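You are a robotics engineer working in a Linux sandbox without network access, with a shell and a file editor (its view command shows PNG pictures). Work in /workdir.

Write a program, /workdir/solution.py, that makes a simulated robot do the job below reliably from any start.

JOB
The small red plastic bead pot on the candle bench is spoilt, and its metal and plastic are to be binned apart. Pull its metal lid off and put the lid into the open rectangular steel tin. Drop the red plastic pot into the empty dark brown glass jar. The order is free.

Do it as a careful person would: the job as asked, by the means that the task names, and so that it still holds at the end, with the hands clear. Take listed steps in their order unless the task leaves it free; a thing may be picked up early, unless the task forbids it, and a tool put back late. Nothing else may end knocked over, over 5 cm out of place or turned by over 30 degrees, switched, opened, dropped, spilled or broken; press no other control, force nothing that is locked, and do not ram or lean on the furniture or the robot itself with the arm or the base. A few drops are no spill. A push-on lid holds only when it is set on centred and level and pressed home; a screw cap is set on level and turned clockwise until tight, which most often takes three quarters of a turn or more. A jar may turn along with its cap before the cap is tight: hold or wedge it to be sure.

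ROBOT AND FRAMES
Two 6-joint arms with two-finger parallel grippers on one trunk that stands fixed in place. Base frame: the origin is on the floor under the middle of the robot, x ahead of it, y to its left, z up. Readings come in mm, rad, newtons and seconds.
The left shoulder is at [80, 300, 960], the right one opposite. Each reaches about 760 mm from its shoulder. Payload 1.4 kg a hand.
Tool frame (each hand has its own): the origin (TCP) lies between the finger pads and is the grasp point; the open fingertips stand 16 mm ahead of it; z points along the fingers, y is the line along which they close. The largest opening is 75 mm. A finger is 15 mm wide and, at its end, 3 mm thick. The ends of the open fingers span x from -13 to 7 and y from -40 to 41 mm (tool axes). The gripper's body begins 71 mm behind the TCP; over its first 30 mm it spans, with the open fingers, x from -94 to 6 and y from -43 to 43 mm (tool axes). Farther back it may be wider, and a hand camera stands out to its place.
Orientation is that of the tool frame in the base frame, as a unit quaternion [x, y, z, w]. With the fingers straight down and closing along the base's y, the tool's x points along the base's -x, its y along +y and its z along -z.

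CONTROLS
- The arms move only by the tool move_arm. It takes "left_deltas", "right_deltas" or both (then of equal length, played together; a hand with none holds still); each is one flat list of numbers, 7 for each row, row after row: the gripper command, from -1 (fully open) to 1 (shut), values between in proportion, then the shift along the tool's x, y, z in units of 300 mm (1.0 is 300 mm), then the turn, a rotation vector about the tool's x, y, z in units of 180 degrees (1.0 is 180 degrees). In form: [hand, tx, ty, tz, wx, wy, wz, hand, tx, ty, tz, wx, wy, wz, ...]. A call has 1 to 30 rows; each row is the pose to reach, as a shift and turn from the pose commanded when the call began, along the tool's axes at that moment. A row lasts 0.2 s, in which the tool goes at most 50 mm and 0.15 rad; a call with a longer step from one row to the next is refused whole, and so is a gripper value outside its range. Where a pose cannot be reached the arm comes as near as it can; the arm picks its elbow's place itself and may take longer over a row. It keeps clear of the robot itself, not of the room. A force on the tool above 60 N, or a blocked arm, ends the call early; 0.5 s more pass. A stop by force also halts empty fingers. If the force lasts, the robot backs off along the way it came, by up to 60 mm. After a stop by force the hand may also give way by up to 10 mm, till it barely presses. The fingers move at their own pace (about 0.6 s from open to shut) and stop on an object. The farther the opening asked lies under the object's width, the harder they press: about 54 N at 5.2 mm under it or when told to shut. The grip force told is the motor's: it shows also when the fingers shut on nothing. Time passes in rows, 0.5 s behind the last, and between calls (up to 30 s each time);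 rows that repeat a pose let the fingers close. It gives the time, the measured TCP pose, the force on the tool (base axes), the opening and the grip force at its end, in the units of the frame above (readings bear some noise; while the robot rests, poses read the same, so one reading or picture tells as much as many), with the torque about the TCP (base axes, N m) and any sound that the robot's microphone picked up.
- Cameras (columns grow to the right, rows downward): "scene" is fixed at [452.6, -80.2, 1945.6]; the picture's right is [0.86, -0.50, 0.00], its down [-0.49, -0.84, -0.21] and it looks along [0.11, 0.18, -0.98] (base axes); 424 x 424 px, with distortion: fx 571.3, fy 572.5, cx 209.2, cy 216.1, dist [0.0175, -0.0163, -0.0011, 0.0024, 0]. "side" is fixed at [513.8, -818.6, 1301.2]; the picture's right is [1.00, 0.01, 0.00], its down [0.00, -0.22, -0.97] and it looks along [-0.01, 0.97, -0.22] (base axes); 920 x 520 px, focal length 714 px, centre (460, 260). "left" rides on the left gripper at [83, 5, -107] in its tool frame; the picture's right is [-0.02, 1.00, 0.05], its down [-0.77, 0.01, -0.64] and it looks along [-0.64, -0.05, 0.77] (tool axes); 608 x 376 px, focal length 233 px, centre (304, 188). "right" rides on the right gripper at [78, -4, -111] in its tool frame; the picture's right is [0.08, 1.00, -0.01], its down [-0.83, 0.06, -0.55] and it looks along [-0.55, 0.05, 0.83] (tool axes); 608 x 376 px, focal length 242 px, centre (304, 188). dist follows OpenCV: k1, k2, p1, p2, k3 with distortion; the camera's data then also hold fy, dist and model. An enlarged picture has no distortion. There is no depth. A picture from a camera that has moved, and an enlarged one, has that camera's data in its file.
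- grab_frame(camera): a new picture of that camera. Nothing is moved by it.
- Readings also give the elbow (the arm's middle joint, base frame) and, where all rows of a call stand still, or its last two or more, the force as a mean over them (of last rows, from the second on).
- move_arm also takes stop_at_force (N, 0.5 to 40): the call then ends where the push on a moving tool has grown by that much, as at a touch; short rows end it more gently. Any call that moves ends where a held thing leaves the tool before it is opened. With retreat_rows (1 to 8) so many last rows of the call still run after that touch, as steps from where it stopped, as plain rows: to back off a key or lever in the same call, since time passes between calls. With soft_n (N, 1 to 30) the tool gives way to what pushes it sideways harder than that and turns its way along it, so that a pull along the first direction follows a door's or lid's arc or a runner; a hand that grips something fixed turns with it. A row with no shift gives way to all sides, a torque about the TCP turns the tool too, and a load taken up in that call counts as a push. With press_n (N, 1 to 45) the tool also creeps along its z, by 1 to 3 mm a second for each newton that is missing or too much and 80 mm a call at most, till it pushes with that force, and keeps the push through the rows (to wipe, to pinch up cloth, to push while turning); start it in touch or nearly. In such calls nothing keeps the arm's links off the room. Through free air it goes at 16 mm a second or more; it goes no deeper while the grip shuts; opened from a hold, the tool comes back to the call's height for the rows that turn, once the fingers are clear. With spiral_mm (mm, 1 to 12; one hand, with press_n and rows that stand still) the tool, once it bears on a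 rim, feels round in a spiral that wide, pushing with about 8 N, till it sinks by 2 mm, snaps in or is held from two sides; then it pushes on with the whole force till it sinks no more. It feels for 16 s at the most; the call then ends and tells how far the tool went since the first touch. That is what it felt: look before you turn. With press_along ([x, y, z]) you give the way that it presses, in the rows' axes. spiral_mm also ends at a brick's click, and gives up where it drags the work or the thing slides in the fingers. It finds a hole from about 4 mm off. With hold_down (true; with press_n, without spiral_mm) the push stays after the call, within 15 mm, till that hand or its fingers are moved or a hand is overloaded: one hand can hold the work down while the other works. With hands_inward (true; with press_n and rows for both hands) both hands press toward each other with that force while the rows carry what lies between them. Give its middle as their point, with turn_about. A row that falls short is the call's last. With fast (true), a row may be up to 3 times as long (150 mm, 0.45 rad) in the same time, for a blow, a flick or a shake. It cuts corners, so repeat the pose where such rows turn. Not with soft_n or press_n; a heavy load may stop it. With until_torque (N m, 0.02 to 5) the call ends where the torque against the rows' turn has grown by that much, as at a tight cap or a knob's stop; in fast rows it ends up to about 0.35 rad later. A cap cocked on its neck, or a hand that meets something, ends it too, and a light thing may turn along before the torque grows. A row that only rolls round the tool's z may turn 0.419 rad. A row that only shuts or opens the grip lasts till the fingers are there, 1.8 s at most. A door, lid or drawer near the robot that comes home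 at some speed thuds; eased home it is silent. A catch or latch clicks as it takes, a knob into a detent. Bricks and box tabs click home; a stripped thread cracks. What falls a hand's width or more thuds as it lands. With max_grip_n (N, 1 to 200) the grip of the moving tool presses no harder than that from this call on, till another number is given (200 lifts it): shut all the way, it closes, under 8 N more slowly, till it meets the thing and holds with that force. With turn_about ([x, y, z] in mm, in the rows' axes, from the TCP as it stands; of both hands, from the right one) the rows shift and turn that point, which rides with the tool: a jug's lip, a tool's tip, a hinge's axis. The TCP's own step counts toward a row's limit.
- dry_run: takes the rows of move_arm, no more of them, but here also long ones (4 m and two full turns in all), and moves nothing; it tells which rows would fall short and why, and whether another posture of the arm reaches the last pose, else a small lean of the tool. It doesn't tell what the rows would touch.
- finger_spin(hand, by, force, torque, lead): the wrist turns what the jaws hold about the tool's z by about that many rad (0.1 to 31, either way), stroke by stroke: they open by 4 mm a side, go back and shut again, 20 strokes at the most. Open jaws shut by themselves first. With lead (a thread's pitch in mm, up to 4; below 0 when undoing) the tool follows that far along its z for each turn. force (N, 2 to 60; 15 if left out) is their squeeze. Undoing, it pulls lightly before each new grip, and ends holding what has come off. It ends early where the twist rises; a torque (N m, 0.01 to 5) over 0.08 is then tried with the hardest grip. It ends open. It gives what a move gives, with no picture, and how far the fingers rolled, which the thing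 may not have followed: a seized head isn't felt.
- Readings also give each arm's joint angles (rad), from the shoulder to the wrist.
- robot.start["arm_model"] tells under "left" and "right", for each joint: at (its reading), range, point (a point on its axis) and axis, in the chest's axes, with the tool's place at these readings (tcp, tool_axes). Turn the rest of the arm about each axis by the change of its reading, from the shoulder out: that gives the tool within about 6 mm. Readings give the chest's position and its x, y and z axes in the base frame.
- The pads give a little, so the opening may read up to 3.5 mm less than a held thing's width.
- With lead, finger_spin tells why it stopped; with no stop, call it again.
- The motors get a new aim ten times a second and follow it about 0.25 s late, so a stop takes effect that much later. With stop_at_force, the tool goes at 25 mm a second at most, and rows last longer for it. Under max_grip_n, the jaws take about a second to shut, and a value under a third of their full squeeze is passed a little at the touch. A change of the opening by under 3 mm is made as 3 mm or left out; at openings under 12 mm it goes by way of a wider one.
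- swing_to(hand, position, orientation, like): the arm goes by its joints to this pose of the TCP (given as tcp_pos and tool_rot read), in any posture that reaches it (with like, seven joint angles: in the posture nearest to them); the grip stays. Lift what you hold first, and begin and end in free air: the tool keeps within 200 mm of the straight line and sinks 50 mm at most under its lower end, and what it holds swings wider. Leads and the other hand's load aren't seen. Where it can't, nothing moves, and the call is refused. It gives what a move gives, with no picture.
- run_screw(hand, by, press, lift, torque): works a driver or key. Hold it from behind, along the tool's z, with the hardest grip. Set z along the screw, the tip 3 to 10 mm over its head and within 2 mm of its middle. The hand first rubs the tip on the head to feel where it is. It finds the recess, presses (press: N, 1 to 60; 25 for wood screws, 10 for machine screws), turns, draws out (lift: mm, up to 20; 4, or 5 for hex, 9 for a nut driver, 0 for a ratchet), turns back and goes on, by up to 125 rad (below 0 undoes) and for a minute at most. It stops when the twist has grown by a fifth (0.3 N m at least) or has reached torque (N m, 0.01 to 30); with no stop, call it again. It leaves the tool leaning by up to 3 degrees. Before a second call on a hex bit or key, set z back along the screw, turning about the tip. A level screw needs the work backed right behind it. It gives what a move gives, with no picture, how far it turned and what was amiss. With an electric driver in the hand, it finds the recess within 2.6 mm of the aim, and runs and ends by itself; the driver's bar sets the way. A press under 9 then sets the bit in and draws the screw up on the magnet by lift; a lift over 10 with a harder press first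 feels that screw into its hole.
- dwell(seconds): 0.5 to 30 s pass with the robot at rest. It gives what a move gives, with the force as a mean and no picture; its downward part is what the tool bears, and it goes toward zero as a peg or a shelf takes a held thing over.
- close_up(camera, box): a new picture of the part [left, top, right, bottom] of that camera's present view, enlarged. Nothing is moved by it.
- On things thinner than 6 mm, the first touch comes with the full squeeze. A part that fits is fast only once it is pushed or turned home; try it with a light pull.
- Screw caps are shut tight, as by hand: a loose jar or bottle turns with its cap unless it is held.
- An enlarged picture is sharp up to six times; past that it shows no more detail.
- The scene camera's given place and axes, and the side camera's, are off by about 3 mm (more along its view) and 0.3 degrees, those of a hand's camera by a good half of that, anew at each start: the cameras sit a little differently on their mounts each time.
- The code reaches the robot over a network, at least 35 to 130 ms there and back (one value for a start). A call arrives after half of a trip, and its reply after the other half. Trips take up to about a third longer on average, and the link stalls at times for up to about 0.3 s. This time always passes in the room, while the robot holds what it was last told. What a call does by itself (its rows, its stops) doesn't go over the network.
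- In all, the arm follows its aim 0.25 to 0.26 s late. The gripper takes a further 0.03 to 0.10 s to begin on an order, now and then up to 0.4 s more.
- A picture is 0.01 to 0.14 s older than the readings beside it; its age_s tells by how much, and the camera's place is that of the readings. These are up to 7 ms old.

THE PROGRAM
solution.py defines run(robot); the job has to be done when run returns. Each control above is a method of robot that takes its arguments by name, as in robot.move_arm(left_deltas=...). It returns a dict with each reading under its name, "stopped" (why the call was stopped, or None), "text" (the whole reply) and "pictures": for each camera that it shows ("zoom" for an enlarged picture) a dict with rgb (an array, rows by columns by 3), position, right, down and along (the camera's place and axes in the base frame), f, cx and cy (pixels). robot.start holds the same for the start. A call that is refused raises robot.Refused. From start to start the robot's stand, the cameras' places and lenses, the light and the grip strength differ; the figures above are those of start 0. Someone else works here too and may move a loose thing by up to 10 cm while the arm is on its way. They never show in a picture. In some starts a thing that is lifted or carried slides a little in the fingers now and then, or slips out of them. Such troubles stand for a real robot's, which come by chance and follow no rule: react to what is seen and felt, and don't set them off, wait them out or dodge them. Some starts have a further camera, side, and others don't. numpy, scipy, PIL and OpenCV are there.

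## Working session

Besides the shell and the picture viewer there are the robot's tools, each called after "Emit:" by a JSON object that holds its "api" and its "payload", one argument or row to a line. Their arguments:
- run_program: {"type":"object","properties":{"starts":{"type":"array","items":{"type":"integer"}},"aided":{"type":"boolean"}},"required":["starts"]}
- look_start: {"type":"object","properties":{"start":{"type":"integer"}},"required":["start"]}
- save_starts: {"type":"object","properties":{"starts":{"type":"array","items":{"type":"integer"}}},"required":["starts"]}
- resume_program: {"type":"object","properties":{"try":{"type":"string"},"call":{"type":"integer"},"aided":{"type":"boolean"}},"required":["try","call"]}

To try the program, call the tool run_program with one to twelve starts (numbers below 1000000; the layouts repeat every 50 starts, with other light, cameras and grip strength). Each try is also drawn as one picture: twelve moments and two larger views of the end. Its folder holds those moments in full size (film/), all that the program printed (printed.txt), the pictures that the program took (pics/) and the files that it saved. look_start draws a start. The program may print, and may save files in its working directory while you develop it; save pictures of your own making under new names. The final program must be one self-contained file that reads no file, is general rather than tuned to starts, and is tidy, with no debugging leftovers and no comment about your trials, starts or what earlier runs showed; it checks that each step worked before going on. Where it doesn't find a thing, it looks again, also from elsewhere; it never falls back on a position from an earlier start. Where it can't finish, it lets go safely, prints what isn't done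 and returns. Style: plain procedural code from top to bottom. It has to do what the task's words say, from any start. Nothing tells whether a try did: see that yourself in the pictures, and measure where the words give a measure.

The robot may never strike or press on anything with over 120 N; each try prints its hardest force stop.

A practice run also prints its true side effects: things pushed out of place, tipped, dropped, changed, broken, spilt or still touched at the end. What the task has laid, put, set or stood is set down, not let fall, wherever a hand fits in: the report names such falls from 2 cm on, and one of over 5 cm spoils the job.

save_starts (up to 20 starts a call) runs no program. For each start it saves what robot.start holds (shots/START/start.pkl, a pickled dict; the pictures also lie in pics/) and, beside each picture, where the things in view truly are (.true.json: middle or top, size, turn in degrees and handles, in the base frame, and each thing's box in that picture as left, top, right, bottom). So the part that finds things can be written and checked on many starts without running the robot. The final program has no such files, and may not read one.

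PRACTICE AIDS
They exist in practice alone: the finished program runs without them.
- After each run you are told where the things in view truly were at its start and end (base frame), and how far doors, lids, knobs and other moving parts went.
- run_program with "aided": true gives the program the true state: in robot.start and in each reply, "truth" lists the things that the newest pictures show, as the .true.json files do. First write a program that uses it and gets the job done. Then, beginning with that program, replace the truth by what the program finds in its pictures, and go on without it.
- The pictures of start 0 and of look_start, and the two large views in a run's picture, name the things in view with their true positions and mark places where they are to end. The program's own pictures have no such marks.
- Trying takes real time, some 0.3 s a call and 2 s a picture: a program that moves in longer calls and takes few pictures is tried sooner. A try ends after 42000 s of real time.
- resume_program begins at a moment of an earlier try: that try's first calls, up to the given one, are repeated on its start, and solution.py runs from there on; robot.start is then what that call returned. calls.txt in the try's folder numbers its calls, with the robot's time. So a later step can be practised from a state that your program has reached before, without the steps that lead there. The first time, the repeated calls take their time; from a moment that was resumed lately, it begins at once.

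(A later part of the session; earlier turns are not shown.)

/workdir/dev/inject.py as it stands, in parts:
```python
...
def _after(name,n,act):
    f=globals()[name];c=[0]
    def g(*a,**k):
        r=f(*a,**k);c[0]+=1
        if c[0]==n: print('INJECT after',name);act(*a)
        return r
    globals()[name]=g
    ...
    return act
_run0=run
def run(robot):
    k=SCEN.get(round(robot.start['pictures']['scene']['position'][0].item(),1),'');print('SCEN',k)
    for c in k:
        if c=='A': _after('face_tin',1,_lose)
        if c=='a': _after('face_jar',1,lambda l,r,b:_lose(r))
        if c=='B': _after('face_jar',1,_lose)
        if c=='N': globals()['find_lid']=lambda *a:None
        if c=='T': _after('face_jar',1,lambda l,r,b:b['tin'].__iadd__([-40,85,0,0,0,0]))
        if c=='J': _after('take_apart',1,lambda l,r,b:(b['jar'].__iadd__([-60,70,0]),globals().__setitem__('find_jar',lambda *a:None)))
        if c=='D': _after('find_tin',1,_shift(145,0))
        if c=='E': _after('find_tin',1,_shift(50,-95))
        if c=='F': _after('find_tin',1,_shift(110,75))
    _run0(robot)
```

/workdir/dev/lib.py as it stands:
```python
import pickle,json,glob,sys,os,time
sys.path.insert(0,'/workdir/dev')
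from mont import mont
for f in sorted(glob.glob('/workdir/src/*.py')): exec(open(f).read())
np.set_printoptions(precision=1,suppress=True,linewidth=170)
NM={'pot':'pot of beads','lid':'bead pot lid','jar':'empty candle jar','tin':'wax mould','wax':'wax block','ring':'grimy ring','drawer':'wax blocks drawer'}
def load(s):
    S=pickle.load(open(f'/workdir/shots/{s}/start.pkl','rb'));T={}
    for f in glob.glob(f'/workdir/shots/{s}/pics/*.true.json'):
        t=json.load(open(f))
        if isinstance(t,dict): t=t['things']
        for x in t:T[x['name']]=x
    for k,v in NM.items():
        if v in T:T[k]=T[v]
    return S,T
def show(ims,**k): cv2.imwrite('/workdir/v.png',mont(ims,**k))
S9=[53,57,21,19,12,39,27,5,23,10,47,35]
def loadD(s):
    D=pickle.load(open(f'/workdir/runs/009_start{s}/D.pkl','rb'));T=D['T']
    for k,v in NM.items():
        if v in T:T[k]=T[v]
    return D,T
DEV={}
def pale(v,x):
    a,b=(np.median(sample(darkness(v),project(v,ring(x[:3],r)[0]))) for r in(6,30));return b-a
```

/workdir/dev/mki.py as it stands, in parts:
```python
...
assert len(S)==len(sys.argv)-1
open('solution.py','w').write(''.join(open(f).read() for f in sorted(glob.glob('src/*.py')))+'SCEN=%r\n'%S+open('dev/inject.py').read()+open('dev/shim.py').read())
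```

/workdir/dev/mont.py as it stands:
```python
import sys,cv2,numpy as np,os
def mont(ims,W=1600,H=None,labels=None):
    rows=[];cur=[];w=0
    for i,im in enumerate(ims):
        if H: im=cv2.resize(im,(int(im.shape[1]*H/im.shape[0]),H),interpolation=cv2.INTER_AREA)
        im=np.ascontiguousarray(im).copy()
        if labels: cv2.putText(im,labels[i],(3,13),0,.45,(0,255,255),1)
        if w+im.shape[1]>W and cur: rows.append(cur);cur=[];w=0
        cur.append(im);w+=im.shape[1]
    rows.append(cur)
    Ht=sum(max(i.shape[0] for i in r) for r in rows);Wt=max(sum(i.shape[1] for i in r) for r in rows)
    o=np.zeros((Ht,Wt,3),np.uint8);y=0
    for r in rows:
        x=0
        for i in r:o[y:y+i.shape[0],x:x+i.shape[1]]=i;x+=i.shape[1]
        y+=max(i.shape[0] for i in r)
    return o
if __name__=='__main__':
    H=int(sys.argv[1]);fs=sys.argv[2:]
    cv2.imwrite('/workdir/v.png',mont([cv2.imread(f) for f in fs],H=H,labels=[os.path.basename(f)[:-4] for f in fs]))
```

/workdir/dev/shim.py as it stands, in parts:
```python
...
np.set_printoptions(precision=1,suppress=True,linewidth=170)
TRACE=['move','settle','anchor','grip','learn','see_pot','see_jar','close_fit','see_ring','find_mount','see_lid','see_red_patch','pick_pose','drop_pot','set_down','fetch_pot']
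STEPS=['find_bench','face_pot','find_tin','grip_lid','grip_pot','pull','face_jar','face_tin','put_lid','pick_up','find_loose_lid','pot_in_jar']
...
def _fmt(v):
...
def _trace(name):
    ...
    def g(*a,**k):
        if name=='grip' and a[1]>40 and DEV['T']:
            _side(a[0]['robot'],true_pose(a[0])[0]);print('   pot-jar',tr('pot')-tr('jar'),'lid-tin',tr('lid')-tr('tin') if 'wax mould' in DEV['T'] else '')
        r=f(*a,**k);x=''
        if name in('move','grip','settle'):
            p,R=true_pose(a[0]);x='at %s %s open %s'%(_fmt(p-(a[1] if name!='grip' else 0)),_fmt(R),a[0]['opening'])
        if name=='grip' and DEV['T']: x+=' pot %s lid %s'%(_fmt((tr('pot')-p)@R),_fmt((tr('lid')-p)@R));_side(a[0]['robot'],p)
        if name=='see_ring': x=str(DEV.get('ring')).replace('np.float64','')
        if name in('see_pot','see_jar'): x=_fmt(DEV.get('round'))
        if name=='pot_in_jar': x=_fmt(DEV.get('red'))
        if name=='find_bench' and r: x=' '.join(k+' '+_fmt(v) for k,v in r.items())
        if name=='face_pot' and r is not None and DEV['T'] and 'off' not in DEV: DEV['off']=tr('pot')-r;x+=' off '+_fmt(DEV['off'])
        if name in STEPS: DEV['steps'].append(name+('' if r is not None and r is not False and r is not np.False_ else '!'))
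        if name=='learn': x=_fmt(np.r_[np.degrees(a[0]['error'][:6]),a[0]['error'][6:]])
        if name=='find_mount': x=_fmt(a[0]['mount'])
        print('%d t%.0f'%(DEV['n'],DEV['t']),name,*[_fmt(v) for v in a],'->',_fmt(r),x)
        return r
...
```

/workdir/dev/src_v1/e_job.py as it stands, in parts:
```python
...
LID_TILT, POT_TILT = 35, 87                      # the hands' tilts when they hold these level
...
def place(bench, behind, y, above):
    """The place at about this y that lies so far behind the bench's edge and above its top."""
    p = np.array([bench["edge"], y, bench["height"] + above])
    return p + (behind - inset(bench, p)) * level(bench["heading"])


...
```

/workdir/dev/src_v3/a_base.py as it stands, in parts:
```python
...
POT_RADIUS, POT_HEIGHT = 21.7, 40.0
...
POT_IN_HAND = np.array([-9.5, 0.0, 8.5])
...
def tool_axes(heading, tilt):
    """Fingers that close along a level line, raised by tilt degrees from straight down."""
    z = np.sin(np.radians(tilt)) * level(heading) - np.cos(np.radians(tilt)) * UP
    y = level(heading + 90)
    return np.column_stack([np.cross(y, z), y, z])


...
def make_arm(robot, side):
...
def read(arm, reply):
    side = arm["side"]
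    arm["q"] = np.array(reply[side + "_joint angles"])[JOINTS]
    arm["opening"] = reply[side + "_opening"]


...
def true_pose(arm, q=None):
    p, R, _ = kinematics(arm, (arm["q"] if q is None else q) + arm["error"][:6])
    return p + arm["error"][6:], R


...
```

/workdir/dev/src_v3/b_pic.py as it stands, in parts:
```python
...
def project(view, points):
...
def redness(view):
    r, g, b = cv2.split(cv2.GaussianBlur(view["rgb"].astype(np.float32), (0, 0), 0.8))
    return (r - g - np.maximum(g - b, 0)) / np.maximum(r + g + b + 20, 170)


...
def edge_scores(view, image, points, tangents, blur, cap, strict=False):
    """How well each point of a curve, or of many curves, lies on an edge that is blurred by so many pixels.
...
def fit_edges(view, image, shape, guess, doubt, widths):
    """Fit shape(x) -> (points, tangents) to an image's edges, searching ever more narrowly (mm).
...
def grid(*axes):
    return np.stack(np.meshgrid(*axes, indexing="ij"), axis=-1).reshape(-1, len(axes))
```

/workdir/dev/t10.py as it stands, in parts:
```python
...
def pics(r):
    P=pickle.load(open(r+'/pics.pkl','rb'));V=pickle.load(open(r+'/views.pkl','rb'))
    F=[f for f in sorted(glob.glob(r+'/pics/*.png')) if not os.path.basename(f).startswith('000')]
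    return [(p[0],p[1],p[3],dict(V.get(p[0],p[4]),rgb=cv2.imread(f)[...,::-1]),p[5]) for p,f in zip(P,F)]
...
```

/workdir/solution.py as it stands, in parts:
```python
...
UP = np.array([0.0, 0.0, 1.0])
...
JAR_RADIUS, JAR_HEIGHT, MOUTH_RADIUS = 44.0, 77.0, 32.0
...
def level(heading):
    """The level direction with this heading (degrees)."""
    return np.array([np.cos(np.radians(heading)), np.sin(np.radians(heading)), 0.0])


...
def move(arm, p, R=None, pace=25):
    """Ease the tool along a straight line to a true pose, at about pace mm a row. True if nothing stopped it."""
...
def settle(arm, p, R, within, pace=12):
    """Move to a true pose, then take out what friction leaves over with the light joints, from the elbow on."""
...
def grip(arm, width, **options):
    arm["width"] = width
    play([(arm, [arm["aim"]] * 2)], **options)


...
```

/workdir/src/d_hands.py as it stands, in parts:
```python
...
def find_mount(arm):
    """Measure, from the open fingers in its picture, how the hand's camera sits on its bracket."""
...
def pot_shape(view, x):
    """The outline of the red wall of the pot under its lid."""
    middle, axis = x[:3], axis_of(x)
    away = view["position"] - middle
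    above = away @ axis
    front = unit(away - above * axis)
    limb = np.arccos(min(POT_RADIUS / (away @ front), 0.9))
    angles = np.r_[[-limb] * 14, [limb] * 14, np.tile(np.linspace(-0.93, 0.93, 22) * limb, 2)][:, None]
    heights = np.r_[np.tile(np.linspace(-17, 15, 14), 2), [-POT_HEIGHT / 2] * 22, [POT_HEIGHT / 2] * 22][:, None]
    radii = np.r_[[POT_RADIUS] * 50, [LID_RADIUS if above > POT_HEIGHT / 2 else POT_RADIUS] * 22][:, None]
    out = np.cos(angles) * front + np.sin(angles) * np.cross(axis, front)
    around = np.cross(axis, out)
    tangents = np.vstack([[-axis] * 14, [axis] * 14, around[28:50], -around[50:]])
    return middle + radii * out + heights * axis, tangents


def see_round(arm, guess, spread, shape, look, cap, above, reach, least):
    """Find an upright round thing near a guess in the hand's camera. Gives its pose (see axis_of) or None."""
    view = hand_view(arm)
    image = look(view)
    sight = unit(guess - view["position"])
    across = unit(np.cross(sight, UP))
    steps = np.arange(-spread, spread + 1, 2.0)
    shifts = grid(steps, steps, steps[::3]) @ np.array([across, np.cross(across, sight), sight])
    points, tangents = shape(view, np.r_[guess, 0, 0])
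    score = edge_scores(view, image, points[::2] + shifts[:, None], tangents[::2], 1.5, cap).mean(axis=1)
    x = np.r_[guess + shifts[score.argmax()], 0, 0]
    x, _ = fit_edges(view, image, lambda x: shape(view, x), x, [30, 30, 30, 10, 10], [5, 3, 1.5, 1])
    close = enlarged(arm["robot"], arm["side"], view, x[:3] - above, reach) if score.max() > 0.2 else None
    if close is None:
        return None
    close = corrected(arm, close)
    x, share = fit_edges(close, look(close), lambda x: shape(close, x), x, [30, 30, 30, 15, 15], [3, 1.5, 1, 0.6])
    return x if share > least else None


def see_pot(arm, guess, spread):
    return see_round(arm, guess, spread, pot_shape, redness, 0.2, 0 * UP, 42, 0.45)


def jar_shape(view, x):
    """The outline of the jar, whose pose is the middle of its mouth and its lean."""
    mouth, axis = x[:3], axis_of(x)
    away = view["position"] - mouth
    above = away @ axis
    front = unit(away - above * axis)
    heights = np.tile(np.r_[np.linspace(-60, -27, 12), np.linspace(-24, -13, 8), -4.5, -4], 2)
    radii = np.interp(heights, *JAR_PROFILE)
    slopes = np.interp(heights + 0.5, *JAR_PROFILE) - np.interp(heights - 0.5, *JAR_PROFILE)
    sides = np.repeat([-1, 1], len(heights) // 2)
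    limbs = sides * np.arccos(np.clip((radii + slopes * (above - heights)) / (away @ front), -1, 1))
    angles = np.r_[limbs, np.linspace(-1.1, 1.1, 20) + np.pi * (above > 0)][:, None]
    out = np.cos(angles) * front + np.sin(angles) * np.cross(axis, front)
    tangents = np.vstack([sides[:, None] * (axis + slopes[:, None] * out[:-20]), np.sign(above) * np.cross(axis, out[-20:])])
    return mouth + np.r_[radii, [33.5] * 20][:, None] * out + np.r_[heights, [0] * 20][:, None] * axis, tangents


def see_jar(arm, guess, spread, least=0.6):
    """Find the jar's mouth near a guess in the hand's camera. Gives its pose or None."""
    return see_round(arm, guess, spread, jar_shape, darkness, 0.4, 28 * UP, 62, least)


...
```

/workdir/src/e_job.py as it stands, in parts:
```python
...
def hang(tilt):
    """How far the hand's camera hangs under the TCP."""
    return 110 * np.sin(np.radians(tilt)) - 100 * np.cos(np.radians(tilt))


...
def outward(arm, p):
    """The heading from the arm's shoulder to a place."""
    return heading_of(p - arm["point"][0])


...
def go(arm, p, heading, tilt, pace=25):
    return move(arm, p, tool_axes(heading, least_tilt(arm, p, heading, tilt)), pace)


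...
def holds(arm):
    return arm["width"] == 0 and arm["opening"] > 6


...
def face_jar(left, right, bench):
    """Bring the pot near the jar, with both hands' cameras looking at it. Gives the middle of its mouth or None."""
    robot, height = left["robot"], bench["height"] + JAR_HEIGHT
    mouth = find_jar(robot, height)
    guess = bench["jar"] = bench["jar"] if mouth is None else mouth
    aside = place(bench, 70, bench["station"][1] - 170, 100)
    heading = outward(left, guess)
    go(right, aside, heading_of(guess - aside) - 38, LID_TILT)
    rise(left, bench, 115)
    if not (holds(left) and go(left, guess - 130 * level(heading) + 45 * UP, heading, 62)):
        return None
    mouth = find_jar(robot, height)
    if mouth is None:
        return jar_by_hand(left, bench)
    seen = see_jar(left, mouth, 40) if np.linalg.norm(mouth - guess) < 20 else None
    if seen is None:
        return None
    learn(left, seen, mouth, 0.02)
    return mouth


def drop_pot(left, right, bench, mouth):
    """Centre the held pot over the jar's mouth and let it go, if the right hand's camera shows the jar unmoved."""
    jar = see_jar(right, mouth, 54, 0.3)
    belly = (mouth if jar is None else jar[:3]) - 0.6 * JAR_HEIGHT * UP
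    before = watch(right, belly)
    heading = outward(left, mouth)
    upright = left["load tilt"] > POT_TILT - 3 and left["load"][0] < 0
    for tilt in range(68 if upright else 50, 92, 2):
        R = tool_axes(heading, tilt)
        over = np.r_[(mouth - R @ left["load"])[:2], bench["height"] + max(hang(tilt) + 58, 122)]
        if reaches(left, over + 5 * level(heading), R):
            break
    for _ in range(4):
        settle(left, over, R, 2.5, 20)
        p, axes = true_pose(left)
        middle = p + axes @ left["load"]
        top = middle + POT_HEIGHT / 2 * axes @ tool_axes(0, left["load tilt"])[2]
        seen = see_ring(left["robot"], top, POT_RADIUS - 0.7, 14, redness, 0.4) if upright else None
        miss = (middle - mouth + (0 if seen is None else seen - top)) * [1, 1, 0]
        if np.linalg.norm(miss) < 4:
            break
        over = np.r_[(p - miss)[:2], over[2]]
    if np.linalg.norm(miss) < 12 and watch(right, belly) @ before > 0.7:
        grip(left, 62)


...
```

View /workdir/v.png

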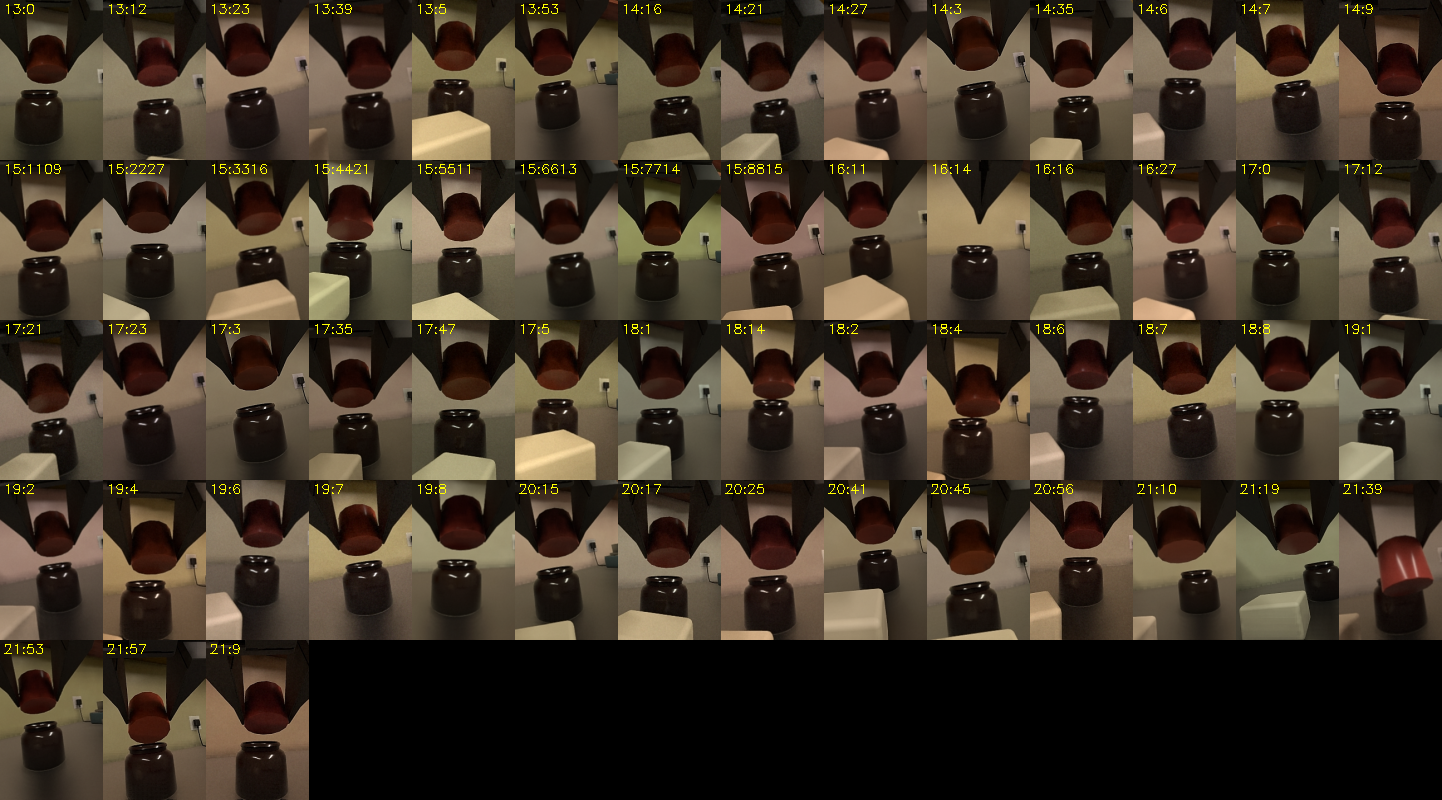

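```bash
cd /workdir && python - <<'E'
def rep(s,a,b):
    assert s.count(a)==1,(a,s.count(a));return s.replace(a,b)
s=open('src/d_hands.py').read()
s=rep(s,'"""The outline of the red wall of the pot under its lid."""','"""The outline of what is red of the pot, under its lid or seen from below."""')
s=rep(s,'''    angles = np.r_[[-limb] * 14, [limb] * 14, np.tile(np.linspace(-0.93, 0.93, 22) * limb, 2)][:, None]
''','''    arc, from_below = np.linspace(-0.93, 0.93, 22) * limb, above < -POT_HEIGHT / 2
    angles = np.r_[[-limb] * 14, [limb] * 14, arc + np.pi * from_below, arc][:, None]
''')
s=rep(s,"[axis] * 14, around[28:50],","[axis] * 14, (-1 if from_below else 1) * around[28:50],")
s=rep(s,'def jar_shape(','''def see_load(arm):
    """Measure where the pot now sits in the grip that took it level, since it may have slid. True if it was seen."""
    view = hand_view(arm)
    image = redness(view)
    p, R = true_pose(arm)
    axis = R @ tool_axes(0, arm["load tilt"])[2]
    lean = 100 * axis[:2] / axis[2]
    loads = POT_IN_HAND + grid(np.arange(-9, 38, 1.5), [0], np.arange(-6, 16, 1.5))
    points, tangents = np.swapaxes([pot_shape(view, np.r_[p + R @ load, lean]) for load in loads], 0, 1)
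    score = edge_scores(view, image, points, tangents, 1, 0.1).mean(axis=1)
    x, share = fit_edges(view, image, lambda x: pot_shape(view, np.r_[p + R @ x[:3], x[3:]]),
                         np.r_[loads[score.argmax()], lean], [2, 1, 1, 3, 3], [2, 1, 0.8])
    if share > 0.45:
        arm["load"] = x[:3] * [1, 0, 1]
    DEV['load']=(x[:3],x[3:]-lean,score.max(),share);DEV['pts']=pot_shape(view, np.r_[p + R @ x[:3], x[3:]])[0]
    return share > 0.45


def jar_shape(''')
open('src/d_hands.py','w').write(s)
E
cat > dev/t17.py <<'E'
exec(open('dev/lib.py').read())
ims=[];lab=[];A={};O=[]
for r in sorted(glob.glob('runs/01[46-9]_start*')+glob.glob('runs/02[01]_start*')):
    P=pickle.load(open(r+'/pics.pkl','rb'));V=pickle.load(open(r+'/views.pkl','rb'));s=int(r[14:])
    n=int([l.split() for l in open(r+'/out.txt') if ' see_jar left' in l][0][0])-1
    F=[f for f in sorted(glob.glob(r+'/pics/*.png')) if not os.path.basename(f).startswith('000')]
    f=[f for p,f in zip(P,F) if p[0]==n][0];v=dict(V[n],rgb=cv2.imread(f)[...,::-1])
    if s not in A:
        class Rb: start=load(s)[0]
        A[s]=make_arm(Rb,'left');find_mount(A[s])
    a=A[s];a['load tilt']=87
    R=np.array([v['right'],v['down'],v['along']]).T@a['camera'][1];p=v['position']-R@(a['camera'][0]+a['mount'])
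    hand_view=lambda a:v;true_pose=lambda a:(p,R)
    see_load(a);x,l,sc,sh=DEV['load'];O.append([*x,*l,sc,sh])
    if abs(x-POT_IN_HAND).max()>4.5 or sh<.7: print(r[5:],x,l,'%.2f %.2f'%(sc,sh))
    im=cv2.resize(cv2.imread(f),None,fx=2,fy=2)
    for u in project(v,DEV['pts'])*2: cv2.circle(im,(int(u[0]),int(u[1])),1,(0,255,0),-1)
    if r[5:8]=='021' or sh<.7: ims.append(im[::-1,::-1][220:620,470:770]);lab.append(r[6:8]+':'+r[14:])
np.set_printoptions(precision=2);print(np.percentile(O,[10,50,90],axis=0));show(ims[-9:],H=220,W=1500,labels=lab[-9:])
E
time python dev/t17.py
```

```text
014_start16 [-8.6 -0.3 13.2] [0.  0.3] 0.68 0.69
014_start21 [-12.5  -0.2  12.8] [-0.  -0.3] 0.42 0.62
014_start27 [-15.2  -0.1  14.6] [-0.1  0. ] 0.73 0.69
014_start35 [-16.6  -0.1  15.6] [ 0.4 -0.2] 0.64 0.72
014_start7 [-16.3  -0.1  18.8] [ 0.2 -0.6] 0.79 0.65
016_start11 [-14.3  -0.2  14.4] [-0.  -0.1] 0.69 0.56
016_start14 [18.   0.  20.5] [0.  0.2] 0.03 0.36
016_start16 [-8.5 -0.2  8.8] [-0.1  0.3] 0.65 0.65
016_start27 [-12.7  -0.3  14.3] [ 0.2 -0.4] 0.67 0.61
017_start12 [-13.2  -0.3  12.9] [ 0.1 -0. ] 0.71 0.58
017_start21 [-9.7 -0.  11.7] [-0.2 -0.3] 0.40 0.68
017_start23 [-16.1   0.1  14.4] [0.2 0.5] 0.55 0.44
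017_start35 [-15.7  -0.3  14.2] [ 0.2 -0.4] 0.53 0.75
017_start47 [-12.1   0.   11.6] [ 0.  -0.1] 0.49 0.69
017_start5 [-13.6  -0.1  14.2] [ 0.1 -0.3] 0.71 0.54
018_start1 [-11.8  -0.3   9.9] [-0.  -0.5] 0.58 0.69
018_start14 [-6.9 -0.3 16. ] [ 0.  -0.1] 0.68 0.75
018_start2 [-13.8  -0.4  12.7] [-0.1 -0.3] 0.40 0.68
018_start4 [-9.5 -0.5 14.8] [-0.3  0.1] 0.62 0.74
018_start6 [-11.2  -0.5  16.1] [-0.5 -0.2] 0.63 0.75
018_start7 [-16.5  -0.2  14.3] [ 0.4 -0.3] 0.74 0.76
018_start8 [-12.3  -0.1  11.4] [ 0.2 -0. ] 0.69 0.69
019_start1 [-12.6  -0.2   9.9] [-0.1 -0.1] 0.60 0.68
019_start2 [-14.2  -0.4  12.8] [-0.1 -0.3] 0.40 0.67
019_start6 [-14.3  -0.2  17.5] [-0.6 -0.2] 0.68 0.61
019_start7 [-16.4  -0.2  17.4] [ 0.1 -0.3] 0.77 0.79
020_start15 [-12.2  -0.1   8.3] [ 0.1 -0.3] 0.46 0.68
020_start17 [-13.   -0.   12.7] [ 0.5 -0.1] 0.63 0.62
020_start25 [-10.9  -0.1  11.5] [-0.  -0.6] 0.60 0.69
020_start41 [-10.6   0.    5.9] [-0.1  0.3] 0.60 0.65
020_start45 [-10.8  -0.3  14.1] [ 0.2 -0.6] 0.50 0.65
020_start56 [-11.3  -0.2  12.9] [ 0.2 -0.2] 0.69 0.65
021_start10 [-15.4  -0.5  13.2] [-0.3 -0.7] 0.60 0.75
021_start19 [-15.5  -0.3  11.6] [0.1 0. ] 0.69 0.69
021_start39 [23.9 -1.2  8.6] [-0.5 -0. ] 0.56 0.67
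021_start53 [-16.6  -0.3  18.9] [-0.4 -0. ] 0.81 0.79
021_start57 [-5.2 -0.  23.5] [0.3 0.1] 0.76 0.51
[[-16.18  -0.41   9.93  -0.37  -0.48   0.44   0.57]
 [-12.51  -0.19  12.81   0.02  -0.18   0.63   0.69]
 [ -8.35  -0.    17.45   0.25   0.15   0.73   0.76]]
real	0m5.426s
user	0m5.052s
sys	0m0.366s
```

View /workdir/v.png

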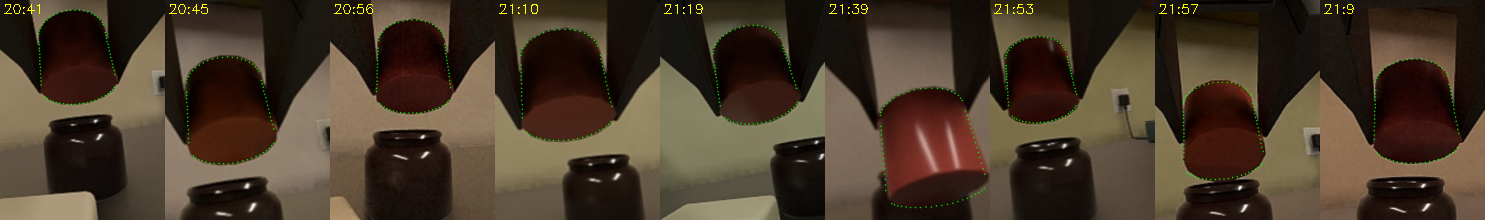

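```bash
cd /workdir && python - <<'E'
def rep(s,a,b):
    assert s.count(a)==1,(a,s.count(a));return s.replace(a,b)
s=open('src/d_hands.py').read()
a=s.index('def see_load');b=s.index('def jar_shape')
s=s[:a]+'''def see_load(arm):
    """Measure how far the pot has slid down in a hand that took it level. True if it was seen."""
    view = hand_view(arm)
    p, R = true_pose(arm)
    axis = R @ tool_axes(0, arm["load tilt"])[2]
    loads = POT_IN_HAND + grid(np.arange(-12, 40, 1.5), [0], np.arange(-6, 18, 1.5))
    outlines = [pot_shape(view, np.r_[p + R @ load, 100 * axis[:2] / axis[2]]) for load in loads]
    score = edge_scores(view, redness(view), *np.swapaxes(outlines, 0, 1), 1, 0.1).mean(axis=1)
    if score.max() < 0.25:
        return False
    camera = (view["position"] - p) @ R
    sight = loads[score.argmax()] - camera
    arm["load"] = (camera + sight * (arm["load"][2] - camera[2]) / sight[2]) * [1, 0, 1]
    return True


'''+s[b:]
s=rep(s,'''def see_round(arm, guess, spread, shape, look, cap, above, reach, least):
    """Find an upright round thing near a guess in the hand's camera. Gives its pose (see axis_of) or None."""
''','''def see_round(arm, guess, spread, shape, look, cap, below, reach, least_score, least_share):
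    """Find an upright round thing near a guess in the hand's camera. Gives its pose (see axis_of) or None."""
''')
s=rep(s,"x[:3] - above, reach) if score.max() > 0.2 else None","x[:3] - below * UP, reach) if score.max() > least_score else None")
s=rep(s,"return x if share > least else None","return x if share > least_share else None")
s=rep(s,"pot_shape, redness, 0.2, 0 * UP, 42, 0.45)","pot_shape, redness, cap=0.2, below=0, reach=42, least_score=0.2, least_share=0.45)")
s=rep(s,"def see_jar(arm, guess, spread, least=0.6):","def see_jar(arm, guess, spread, share=0.5):")
s=rep(s,"jar_shape, darkness, 0.4, 28 * UP, 62, least)","jar_shape, darkness, cap=0.4, below=28, reach=62, least_score=0.65, least_share=share)")
open('src/d_hands.py','w').write(s)

s=open('src/e_job.py').read()
s=rep(s,'''    heading = outward(left, guess)
''','''    heading = outward(left, guess) - 8
    beside = guess - 90 * level(heading) + 90 * level(heading - 90) + 45 * UP
''')
s=rep(s,"go(left, guess - 130 * level(heading) + 45 * UP, heading, 62))","go(left, beside, heading, 60))")
s=rep(s,"Bring the pot near the jar,","Bring the pot beside the jar,")
s=rep(s,'''    upright = left["load tilt"] > POT_TILT - 3 and left["load"][0] < 0
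    for tilt in range(68 if upright else 50, 92, 2):
        R = tool_axes(heading, tilt)
        over = np.r_[(mouth - R @ left["load"])[:2], bench["height"] + max(hang(tilt) + 58, 122)]
''','''    upright = left["load tilt"] > POT_TILT - 5 and see_load(left)
    for tilt in range(max(50, round(left["load tilt"]) - 19), 92, 2):
        R = tool_axes(heading, tilt)
        over = np.r_[mouth[:2], bench["height"] + JAR_HEIGHT + 50] - R @ left["load"]
        over[2] = max(over[2], bench["height"] + hang(tilt) + 58)
''')
s=rep(s,'''        settle(left, over, R, 2.5, 20)
        p, axes = true_pose(left)
''','''        settle(left, over, R, 2.5, 20)
        if not holds(left):
            return
        upright = upright and see_load(left)
        p, axes = true_pose(left)
''')
open('src/e_job.py','w').write(s)
s=open('dev/shim.py').read()
s=rep(s,"'close_fit',","'close_fit','see_load',")
s=rep(s,"        if name=='learn'","        if name=='see_load': x=_fmt(a[0]['load'])\n        if name=='learn'")
open('dev/shim.py','w').write(s)
s=open('dev/inject.py').read()
s=rep(s,"_run0=run","""def _low(l,r,b):
    go(r,place(b,70,b['station'][1]-170,100),20,35)
    p,R=true_pose(l);grip(l,60);move(l,np.r_[p[:2],b['height']+39],R,6);grip(l,0)
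_run0=run""")
s=rep(s,"        if c=='D'","        if c=='S': _after('take_apart',1,_low)\n        if c=='D'")
open('dev/inject.py','w').write(s)
E
python dev/mki.py 39:S 9:S 5:S 27: 16: 45: 0:S 57:; grep ^SCEN solution.py; python -c "import ast;ast.parse(open('/workdir/solution.py').read())"
```

```text
SCEN={259.0: 'S', 159.2: 'S', 212.3: 'S', 253.8: '', 561.4: '', 244.2: '', 452.6: 'S', 666.0: ''}
```

```bash
cd /workdir && ls && wc -l src/*.py && tail -30 solution.py
```

```text
dev
m1.png
m2.png
pics
runs
shots
solution.py
src
start0
v.png
  240 src/a_base.py
  135 src/b_pic.py
  109 src/c_scene.py
  228 src/d_hands.py
  465 src/e_job.py
 1177 total
        if name=='learn': x=_fmt(np.r_[np.degrees(a[0]['error'][:6]),a[0]['error'][6:]])
        if name=='find_mount': x=_fmt(a[0]['mount'])
        print('%d t%.0f'%(DEV['n'],DEV['t']),name,*[_fmt(v) for v in a],'->',_fmt(r),x)
        return r
    globals()[name]=g
_fe=fit_edges
def fit_edges(view,image,shape,*a,**k):
    r=_fe(view,image,shape,*a,**k)
    im=np.ascontiguousarray(view['rgb'][...,::-1]).copy()
    for u in np.clip(np.nan_to_num(project(view,shape(r[0])[0])),-99,9999): cv2.circle(im,(int(u[0]),int(u[1])),1,(0,255,0),-1)
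    cv2.putText(im,'%.2f'%r[1],(3,im.shape[0]-6),0,.7,(0,255,255),2)
    if DEV.get('save',True): cv2.imwrite('fit_%03d_%s.jpg'%(DEV['n'],_sys._getframe(1).f_code.co_name),im)
    DEV['im']=im
    return r
_co=corrected
def corrected(arm,view):
    v=_co(arm,view);DEV.setdefault('views',{})[DEV['n']]={a:b for a,b in v.items() if a!='rgb'};return v
_fo=follow
def follow(arm,path):
    d=dict(side=arm['side'],q0=arm['q'],aim0=arm['aim'],path=np.array(path),drag=arm['drag'],n0=DEV['n'])
    r=_fo(arm,path);d.update(q=arm['q'],aim=arm['aim'],n=DEV['n'],by=_sys._getframe(1).f_code.co_name);DEV.setdefault('log',[]).append(d);return r
_run=run
def run(robot):
    for n in TRACE:
        if n in globals(): _trace(n)
    with open('out.txt','w') as fo,_cl.redirect_stdout(fo):
        try: _run(_Wrap(robot))
        except Exception: _tb.print_exc(file=fo)
    _pk.dump(DEV['pics'],open('pics.pkl','wb'));_pk.dump(DEV.get('log'),open('log.pkl','wb'));_pk.dump(DEV.get('views'),open('views.pkl','wb'))
    print(*[s for s in DEV['steps'] if s[-1]=='!' or s.startswith('pick')],*[l[:90] for l in open('out.txt') if l.startswith(('Not','Trace','Done'))])
```

```bash
cd /workdir && cat src/a_base.py src/b_pic.py
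```

```text
"""Pull the metal lid off the red bead pot, put the lid into the steel tin and drop the pot into the glass jar.

Lengths are in mm. "True" poses are in the base frame as the scene camera gives it; each arm's
readings are tied to that frame by what its hand camera sees.
"""
import cv2
import numpy as np
from scipy import ndimage
from scipy.spatial.transform import Rotation

UP = np.array([0.0, 0.0, 1.0])
OPEN = 75.0
JOINTS = [0, 1, 3, 4, 5, 6]                      # the readings that belong to real joints
FRICTION = np.array([3, 11, 7, 4, 3, 3]) * 1e-3  # rad by which a moving joint is expected to trail its aim
STIFFNESS = np.array([80, 80, 80, 40, 10, 10])   # N m to the rad
LEAST_ELBOW = 0.55                               # rad, a little short of the stretched arm

POT_RADIUS, POT_HEIGHT = 21.7, 40.0
LID_RADIUS, LID_TOP_RADIUS, LID_HEIGHT = 22.7, 22.2, 10.0
JAR_RADIUS, JAR_HEIGHT, MOUTH_RADIUS = 44.0, 77.0, 32.0
JAR_PROFILE = ([-77, -27, -23, -19, -16, -13, -11, -5, -3.5], [44, 44, 43.6, 42.5, 41, 38.5, 36, 36, 36])
TIN_HALF, TIN_HEIGHT, TIN_CORNER = np.array([50.0, 40.0]), 50.0, 8.0

LID_IN_HAND = np.array([1.5, 0.0, 11.0])         # where the middles of the two parts are gripped, in tool axes
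POT_IN_HAND = np.array([-9.5, 0.0, 8.5])
LID_TILT, POT_TILT = 35, 87                      # the hands' tilts at these grips
EDGE_ZONE = 76                                   # how far behind the bench's edge a level hand can take a thing
SHARED_REACH = (-240, -30)                       # the stretch of that edge, along y, where both grips can be made
GRIP_FORCE = 40
TWISTS = (0, 0, 25, -25, 0, 40, -40)             # degrees by which the hand is turned at each try to pick a part up
LOOKOUTS = [(0, -260, 215, 0), (-60, -260, 150, 0), (20, -120, 215, 15),   # see place(), then the heading
            (0, -390, 215, -8), (20, -380, 215, 35)]


# ---------------------------------------------------------------- geometry

def unit(v):
    return v / np.linalg.norm(v, axis=-1, keepdims=True)


def level(heading):
    """The level direction with this heading (degrees)."""
    return np.array([np.cos(np.radians(heading)), np.sin(np.radians(heading)), 0.0])


def heading_of(v):
    return np.degrees(np.arctan2(v[1], v[0]))


def tool_axes(heading, tilt):
    """Fingers that close along a level line, raised by tilt degrees from straight down."""
    z = np.sin(np.radians(tilt)) * level(heading) - np.cos(np.radians(tilt)) * UP
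    y = level(heading + 90)
    return np.column_stack([np.cross(y, z), y, z])


def turn_matrix(rotvec):
    return Rotation.from_rotvec(rotvec).as_matrix()


def turn_vector(matrix):
    return Rotation.from_matrix(matrix).as_rotvec()


def kalman(state, doubt, H, surprise, noise):
    """A state and its covariance after measurements with these standard errors."""
    gain = doubt @ H.T @ np.linalg.inv(H @ doubt @ H.T + np.diag(np.square(noise)))
    return state + gain @ surprise, doubt - gain @ H @ doubt


# ---------------------------------------------------------------- arms

def make_arm(robot, side):
    model = robot.start["arm_model"][side]
    chest = np.array(robot.start["chest position"])
    limits = np.array(model["range"])[JOINTS] + [0.04, -0.04]
    limits[2, 0] = LEAST_ELBOW
    arm = {
        "robot": robot, "side": side, "limits": limits,
        "at": np.array(model["at"])[JOINTS],
        "axis": unit(np.array(model["axis"])[JOINTS]),
        "point": np.array(model["point"])[JOINTS] + chest,
        "tcp": np.array(model["tcp"]) + chest,
        "tool": turn_matrix(turn_vector(np.array(model["tool_axes"]).T)),
        "error": np.zeros(9),                    # six joint offsets and a shift of the whole arm
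        "doubt": np.diag(np.r_[np.radians([0.8, 2, 2, 2.5, 1.5, 2.5]), 5, 5, 6] ** 2),
        "drag": np.r_[np.zeros(6), FRICTION],    # by how much each joint trails through sag and through friction
        "drag doubt": np.diag(np.r_[0.6 * FRICTION, 0.2 * FRICTION] ** 2) + np.outer(*[np.r_[np.zeros(6), 0.35 * FRICTION]] * 2),
        "mount": np.zeros(3),                    # how far the camera sits off its stated place
        "width": OPEN,
    }
    read(arm, robot.start)
    arm["aim"] = arm["q"]
    return arm


def read(arm, reply):
    side = arm["side"]
    arm["q"] = np.array(reply[side + "_joint angles"])[JOINTS]
    arm["opening"] = reply[side + "_opening"]


def kinematics(arm, q):
    """Tool position, tool axes and Jacobian at these joint angles."""
    R, t = np.eye(3), np.zeros(3)
    axes, points = [], []
    turns = turn_matrix(arm["axis"] * (q - arm["at"])[:, None])
    for axis, point, turn in zip(arm["axis"], arm["point"], turns):
        axes.append(R @ axis)
        points.append(R @ point + t)
        t = t + R @ (point - turn @ point)
        R = R @ turn
    p = R @ arm["tcp"] + t
    return p, R @ arm["tool"], np.vstack([np.cross(axes, p - np.array(points)).T, np.array(axes).T])


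def true_pose(arm, q=None):
    p, R, _ = kinematics(arm, (arm["q"] if q is None else q) + arm["error"][:6])
    return p + arm["error"][6:], R


def solve(arm, p, R, q=None):
    """The joint readings that come nearest to a true pose, and by how many mm they miss it."""
    q = arm["at"] if q is None else q
    weight = np.array([1, 1, 1, 150, 150, 150])
    low, high = arm["limits"].T
    for _ in range(40):
        here, axes, J = kinematics(arm, q + arm["error"][:6])
        miss = weight * np.r_[p - here - arm["error"][6:], turn_vector(R @ axes.T)]
        J = weight[:, None] * J
        step = np.linalg.solve(J.T @ J + 30 * np.eye(6), J.T @ miss)
        J = J * ~((q <= low) & (step < 0) | (q >= high) & (step > 0))
        step = np.linalg.solve(J.T @ J + 30 * np.eye(6), J.T @ miss)
        if abs(step).max() < 1e-4:
            break
        q = np.clip(q + step * min(1, 0.3 / abs(step).max()), low, high)
    return q, np.linalg.norm(miss)


def rows_for(arm, aims):
    p0, R0, _ = kinematics(arm, arm["aim"])
    rows = []
    for aim in aims:
        p, R, _ = kinematics(arm, aim)
        rows += [1 - 2 * arm["width"] / OPEN, *(R0.T @ (p - p0) / 300), *(turn_vector(R0.T @ R) / np.pi)]
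    return [float(v) for v in rows]


def anchor(arm):
    """Command the pose that the arm is in, so that its aim is known again."""
    arm["aim"] = arm["q"]
    p, R, _ = kinematics(arm, arm["q"])
    try:
        read(arm, arm["robot"].swing_to(hand=arm["side"], position=p.tolist(), like=np.insert(arm["q"], 2, 0).tolist(),
                                        orientation=Rotation.from_matrix(R).as_quat().tolist()))
    except arm["robot"].Refused:
        pass


def play(parts, **options):
    """Play lists of joint aims, given as (arm, aims) pairs. True if all rows ran."""
    robot = parts[0][0]["robot"]
    deltas = {arm["side"] + "_deltas": rows_for(arm, aims) for arm, aims in parts}
    try:
        reply = robot.move_arm(**deltas, **options)
    except robot.Refused:
        return False
    whole = not reply["stopped"] and "short by" not in reply["text"]
    for arm, aims in parts:
        read(arm, reply)
        arm["aim"] = aims[-1]
        if not whole:
            anchor(arm)
    return whole


def steps_to(arm, start, end):
    """Joint aims that lead from one to another in steps that a row allows."""
    (p0, R0, _), (p, R, _) = kinematics(arm, start), kinematics(arm, end)
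    count = int(max(np.linalg.norm(p - p0) / 45, np.linalg.norm(turn_vector(R0.T @ R)) / 0.135)) + 1
    return [*np.linspace(start, end, count + 1)[1:]]


def follow(arm, path):
    """Run through joint angles, aiming beyond each by the joints' drag, and learn that drag. True if all ran."""
    sag, friction = arm["drag"].reshape(2, 6)
    last = turned_at = arm["q"]
    way, aims = np.zeros(6), [arm["aim"]]
    for q in path:
        new_way = np.where(abs(q - last) > 0.001, np.sign(q - last), way)
        turned_at = np.where(new_way != way, last, turned_at)
        aim = np.where(new_way != 0, q + sag + new_way * friction, aims[-1] + q - last)
        aims += steps_to(arm, aims[-1], np.clip(aim, *(arm["limits"] + [-0.03, 0.03]).T))
        last, way = q, new_way
    travel = min(np.linalg.norm(last - arm["q"]), 1) + 0.1
    if not all(play([(arm, aims[first:first + 30])]) for first in range(1, len(aims), 30)):
        return False
    trail = arm["aim"] - arm["q"]
    slid = way * (arm["q"] - turned_at) > 0.004
    telling = slid | (abs(trail - sag) > friction)
    H = np.hstack([np.eye(6), np.diag(np.where(slid, way, np.sign(trail - sag)))])[telling]
    per_mm = np.linalg.inv(kinematics(arm, last)[2])[:, :3]
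    doubt = arm["drag doubt"] + travel * np.diag(np.r_[0.2 * FRICTION, 0.15 * FRICTION] ** 2)
    doubt[:6, :6] += 0.3 * travel * per_mm @ per_mm.T
    noise = (0.001 + 0.25 * FRICTION)[telling]
    arm["drag"], arm["drag doubt"] = kalman(arm["drag"], doubt, H, trail[telling] - H @ arm["drag"], noise)
    return True


def move(arm, p, R=None, pace=25):
    """Ease the tool along a straight line to a true pose, at about pace mm a row. True if nothing stopped it."""
    p0, R0 = true_pose(arm)
    turn = np.zeros(3) if R is None else turn_vector(R @ R0.T)
    count = int(max(np.linalg.norm(p - p0) / pace, np.linalg.norm(turn) / 0.07)) + 2
    path = [arm["q"]]
    for share in (1 - np.cos(np.pi * np.arange(1, count + 1) / count)) / 2:
        path.append(solve(arm, p0 + share * (p - p0), turn_matrix(share * turn) @ R0, path[-1])[0])
    return follow(arm, path[1:])


def settle(arm, p, R, within, pace=12):
    """Move to a true pose, then take out what friction leaves over with the light joints, from the elbow on."""
    if not move(arm, p, R, pace):
        return False
    for _ in range(8):
        miss = p - true_pose(arm)[0]
        if not within < np.linalg.norm(miss) < 20:
            break
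        J = kinematics(arm, arm["q"])[2][:3] * [0, 0, 1, 1, 1, 0]
        step = np.linalg.solve(J.T @ J + np.diag([1, 1, 6000, 1000, 1000, 1]), J.T @ miss)
        if not follow(arm, [arm["q"] + step] * 2):
            return False
    return np.linalg.norm(p - true_pose(arm)[0]) < within + 4


def grip(arm, width, **options):
    arm["width"] = width
    play([(arm, [arm["aim"]] * 2)], **options)


# ---------------------------------------------------------------- pictures

def project(view, points):
    d = np.asarray(points) - view["position"]
    depth = np.maximum(d @ view["along"], 1)
    x, y = d @ view["right"] / depth, d @ view["down"] / depth
    if view.get("dist") is not None:
        k1, k2, p1, p2, k3 = view["dist"]
        r = x * x + y * y
        gain = 1 + r * (k1 + r * (k2 + r * k3))
        x, y = x * gain + 2 * p1 * x * y + p2 * (r + 2 * x * x), y * gain + 2 * p2 * x * y + p1 * (r + 2 * y * y)
    return np.stack([view["cx"] + view["f"] * x, view["cy"] + view.get("fy", view["f"]) * y], axis=-1)


def ray(view, pixel):
    x, y = (pixel[0] - view["cx"]) / view["f"], (pixel[1] - view["cy"]) / view["f"]
    return unit(view["along"] + x * view["right"] + y * view["down"])


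def scale(view, point):
    """Pixels to the mm at a point."""
    return view["f"] / max((point - view["position"]) @ view["along"], 30)


def sample(image, pixels):
    """An image's values (with a last axis for its channels) at any array of pixel places."""
    count = pixels.size // 2
    where = np.resize((pixels - 0.5).astype(np.float32), (count // 512 + 1, 512, 2))
    values = cv2.remap(image, where, None, cv2.INTER_LINEAR, borderMode=cv2.BORDER_REPLICATE).reshape(where.size // 2, -1)
    return values[:count].reshape(*pixels.shape[:-1], values.shape[1])


def in_view(view, pixels):
    return ((pixels > 2) & (pixels < np.array(view["rgb"].shape[1::-1]) - 2)).all(axis=-1)


def picture(robot, camera):
    return robot.grab_frame(camera=camera)["pictures"][camera]


def enlarged(robot, camera, view, point, reach):
    """A close-up of what lies within reach of a point, or None if the camera doesn't look there."""
    size = np.array(view["rgb"].shape[1::-1])
    middle = project(view, point)
    if not in_view(view, middle):
        return None
    half = min(max(reach * scale(view, point), size[1] / 12), size[1] / 2) * size / size[1]
    middle = np.clip(middle, half, size - half)
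    box = [int(round(v)) for v in np.r_[middle - half, middle + half]]
    return robot.close_up(camera=camera, box=box)["pictures"]["zoom"]


def corrected(arm, view):
    """A hand camera's picture with the camera where it truly is, as far as that is known."""
    p, R = true_pose(arm)
    place, axes = arm["camera"]
    return dict(view, position=p + R @ (place + arm["mount"]), right=R @ axes[0], down=R @ axes[1], along=R @ axes[2])


def hand_view(arm):
    return corrected(arm, picture(arm["robot"], arm["side"]))


def shades(view, blur=0.8):
    return np.log(cv2.GaussianBlur(view["rgb"].astype(np.float32), (0, 0), blur) + 20)


def detail(view):
    return shades(view) - shades(view, 4)


def darkness(view):
    return -shades(view).mean(axis=2)


def redness(view):
    r, g, b = cv2.split(cv2.GaussianBlur(view["rgb"].astype(np.float32), (0, 0), 0.8))
    return (r - g - np.maximum(g - b, 0)) / np.maximum(r + g + b + 20, 170)


def contrast(image, pixels, normals):
    """Edge strength: for one channel the fall along the normals, for colours any change."""
    change = sample(image, pixels - normals) - sample(image, pixels + normals)
    return change[..., 0] if image.ndim == 2 else np.linalg.norm(change, axis=-1)


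def outline(view, points, tangents):
    """Where a curve lies in the picture, with its normals."""
    pixels = project(view, points)
    along = unit(project(view, points + 0.05 * tangents) - pixels)
    return pixels, along[..., ::-1] * [-1, 1]


def edge_scores(view, image, points, tangents, blur, cap, strict=False):
    """How well each point of a curve, or of many curves, lies on an edge that is blurred by so many pixels.

    With strict, edges that cross the curve don't count.
    """
    pixels, normals = outline(view, points, tangents)
    image = cv2.GaussianBlur(image, (0, 0), blur)
    strength = contrast(image, pixels, 2 * blur * normals)
    if strict:
        strength = np.maximum(strength - 2 * contrast(image, pixels, 2 * blur * normals[..., ::-1] * [-1, 1]), 0)
    return np.minimum(strength / cap, 1) * in_view(view, pixels)


def fit_edges(view, image, shape, guess, doubt, widths):
    """Fit shape(x) -> (points, tangents) to an image's edges, searching ever more narrowly (mm).

    Gives x and the share of the outline that lies on an edge.
    """
    x = np.array(guess, float)
    prior = 1 / np.square(np.array(doubt, float))
    k = scale(view, shape(x)[0].mean(axis=0))
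    for width in widths:
        pixels, normals = outline(view, *shape(x))
        steps = np.linspace(-1, 1, 2 * int(3 * width * k) + 7)
        tried = pixels[:, None] + (width * k + 1) * steps[:, None] * normals[:, None]
        strength = np.maximum(contrast(image, tried, normals[:, None]), 0) * in_view(view, tried)
        best = np.arange(len(pixels)), np.argmax(strength * np.exp(-0.5 * steps ** 2), axis=1)
        trust = np.minimum(strength[best] / (np.median(strength[best]) + 1e-3), 1)
        for _ in range(3):
            pixels = project(view, shape(x)[0])
            gap = ((tried[best] - pixels) * normals).sum(axis=1) / k
            J = np.array([((project(view, shape(x + d)[0]) - pixels) * normals).sum(axis=1) / k / 0.05
                          for d in 0.05 * np.eye(len(x))]).T
            w = trust / (1 + (gap / max(0.3, width / 3)) ** 2) ** 2
            x += np.linalg.solve(J.T @ (w[:, None] * J) + np.diag(prior), J.T @ (w * gap) + prior * (guess - x))
    return x, np.mean((abs(gap) < 0.5) & (trust > 0.3))


def grid(*axes):
    return np.stack(np.meshgrid(*axes, indexing="ij"), axis=-1).reshape(-1, len(axes))
```

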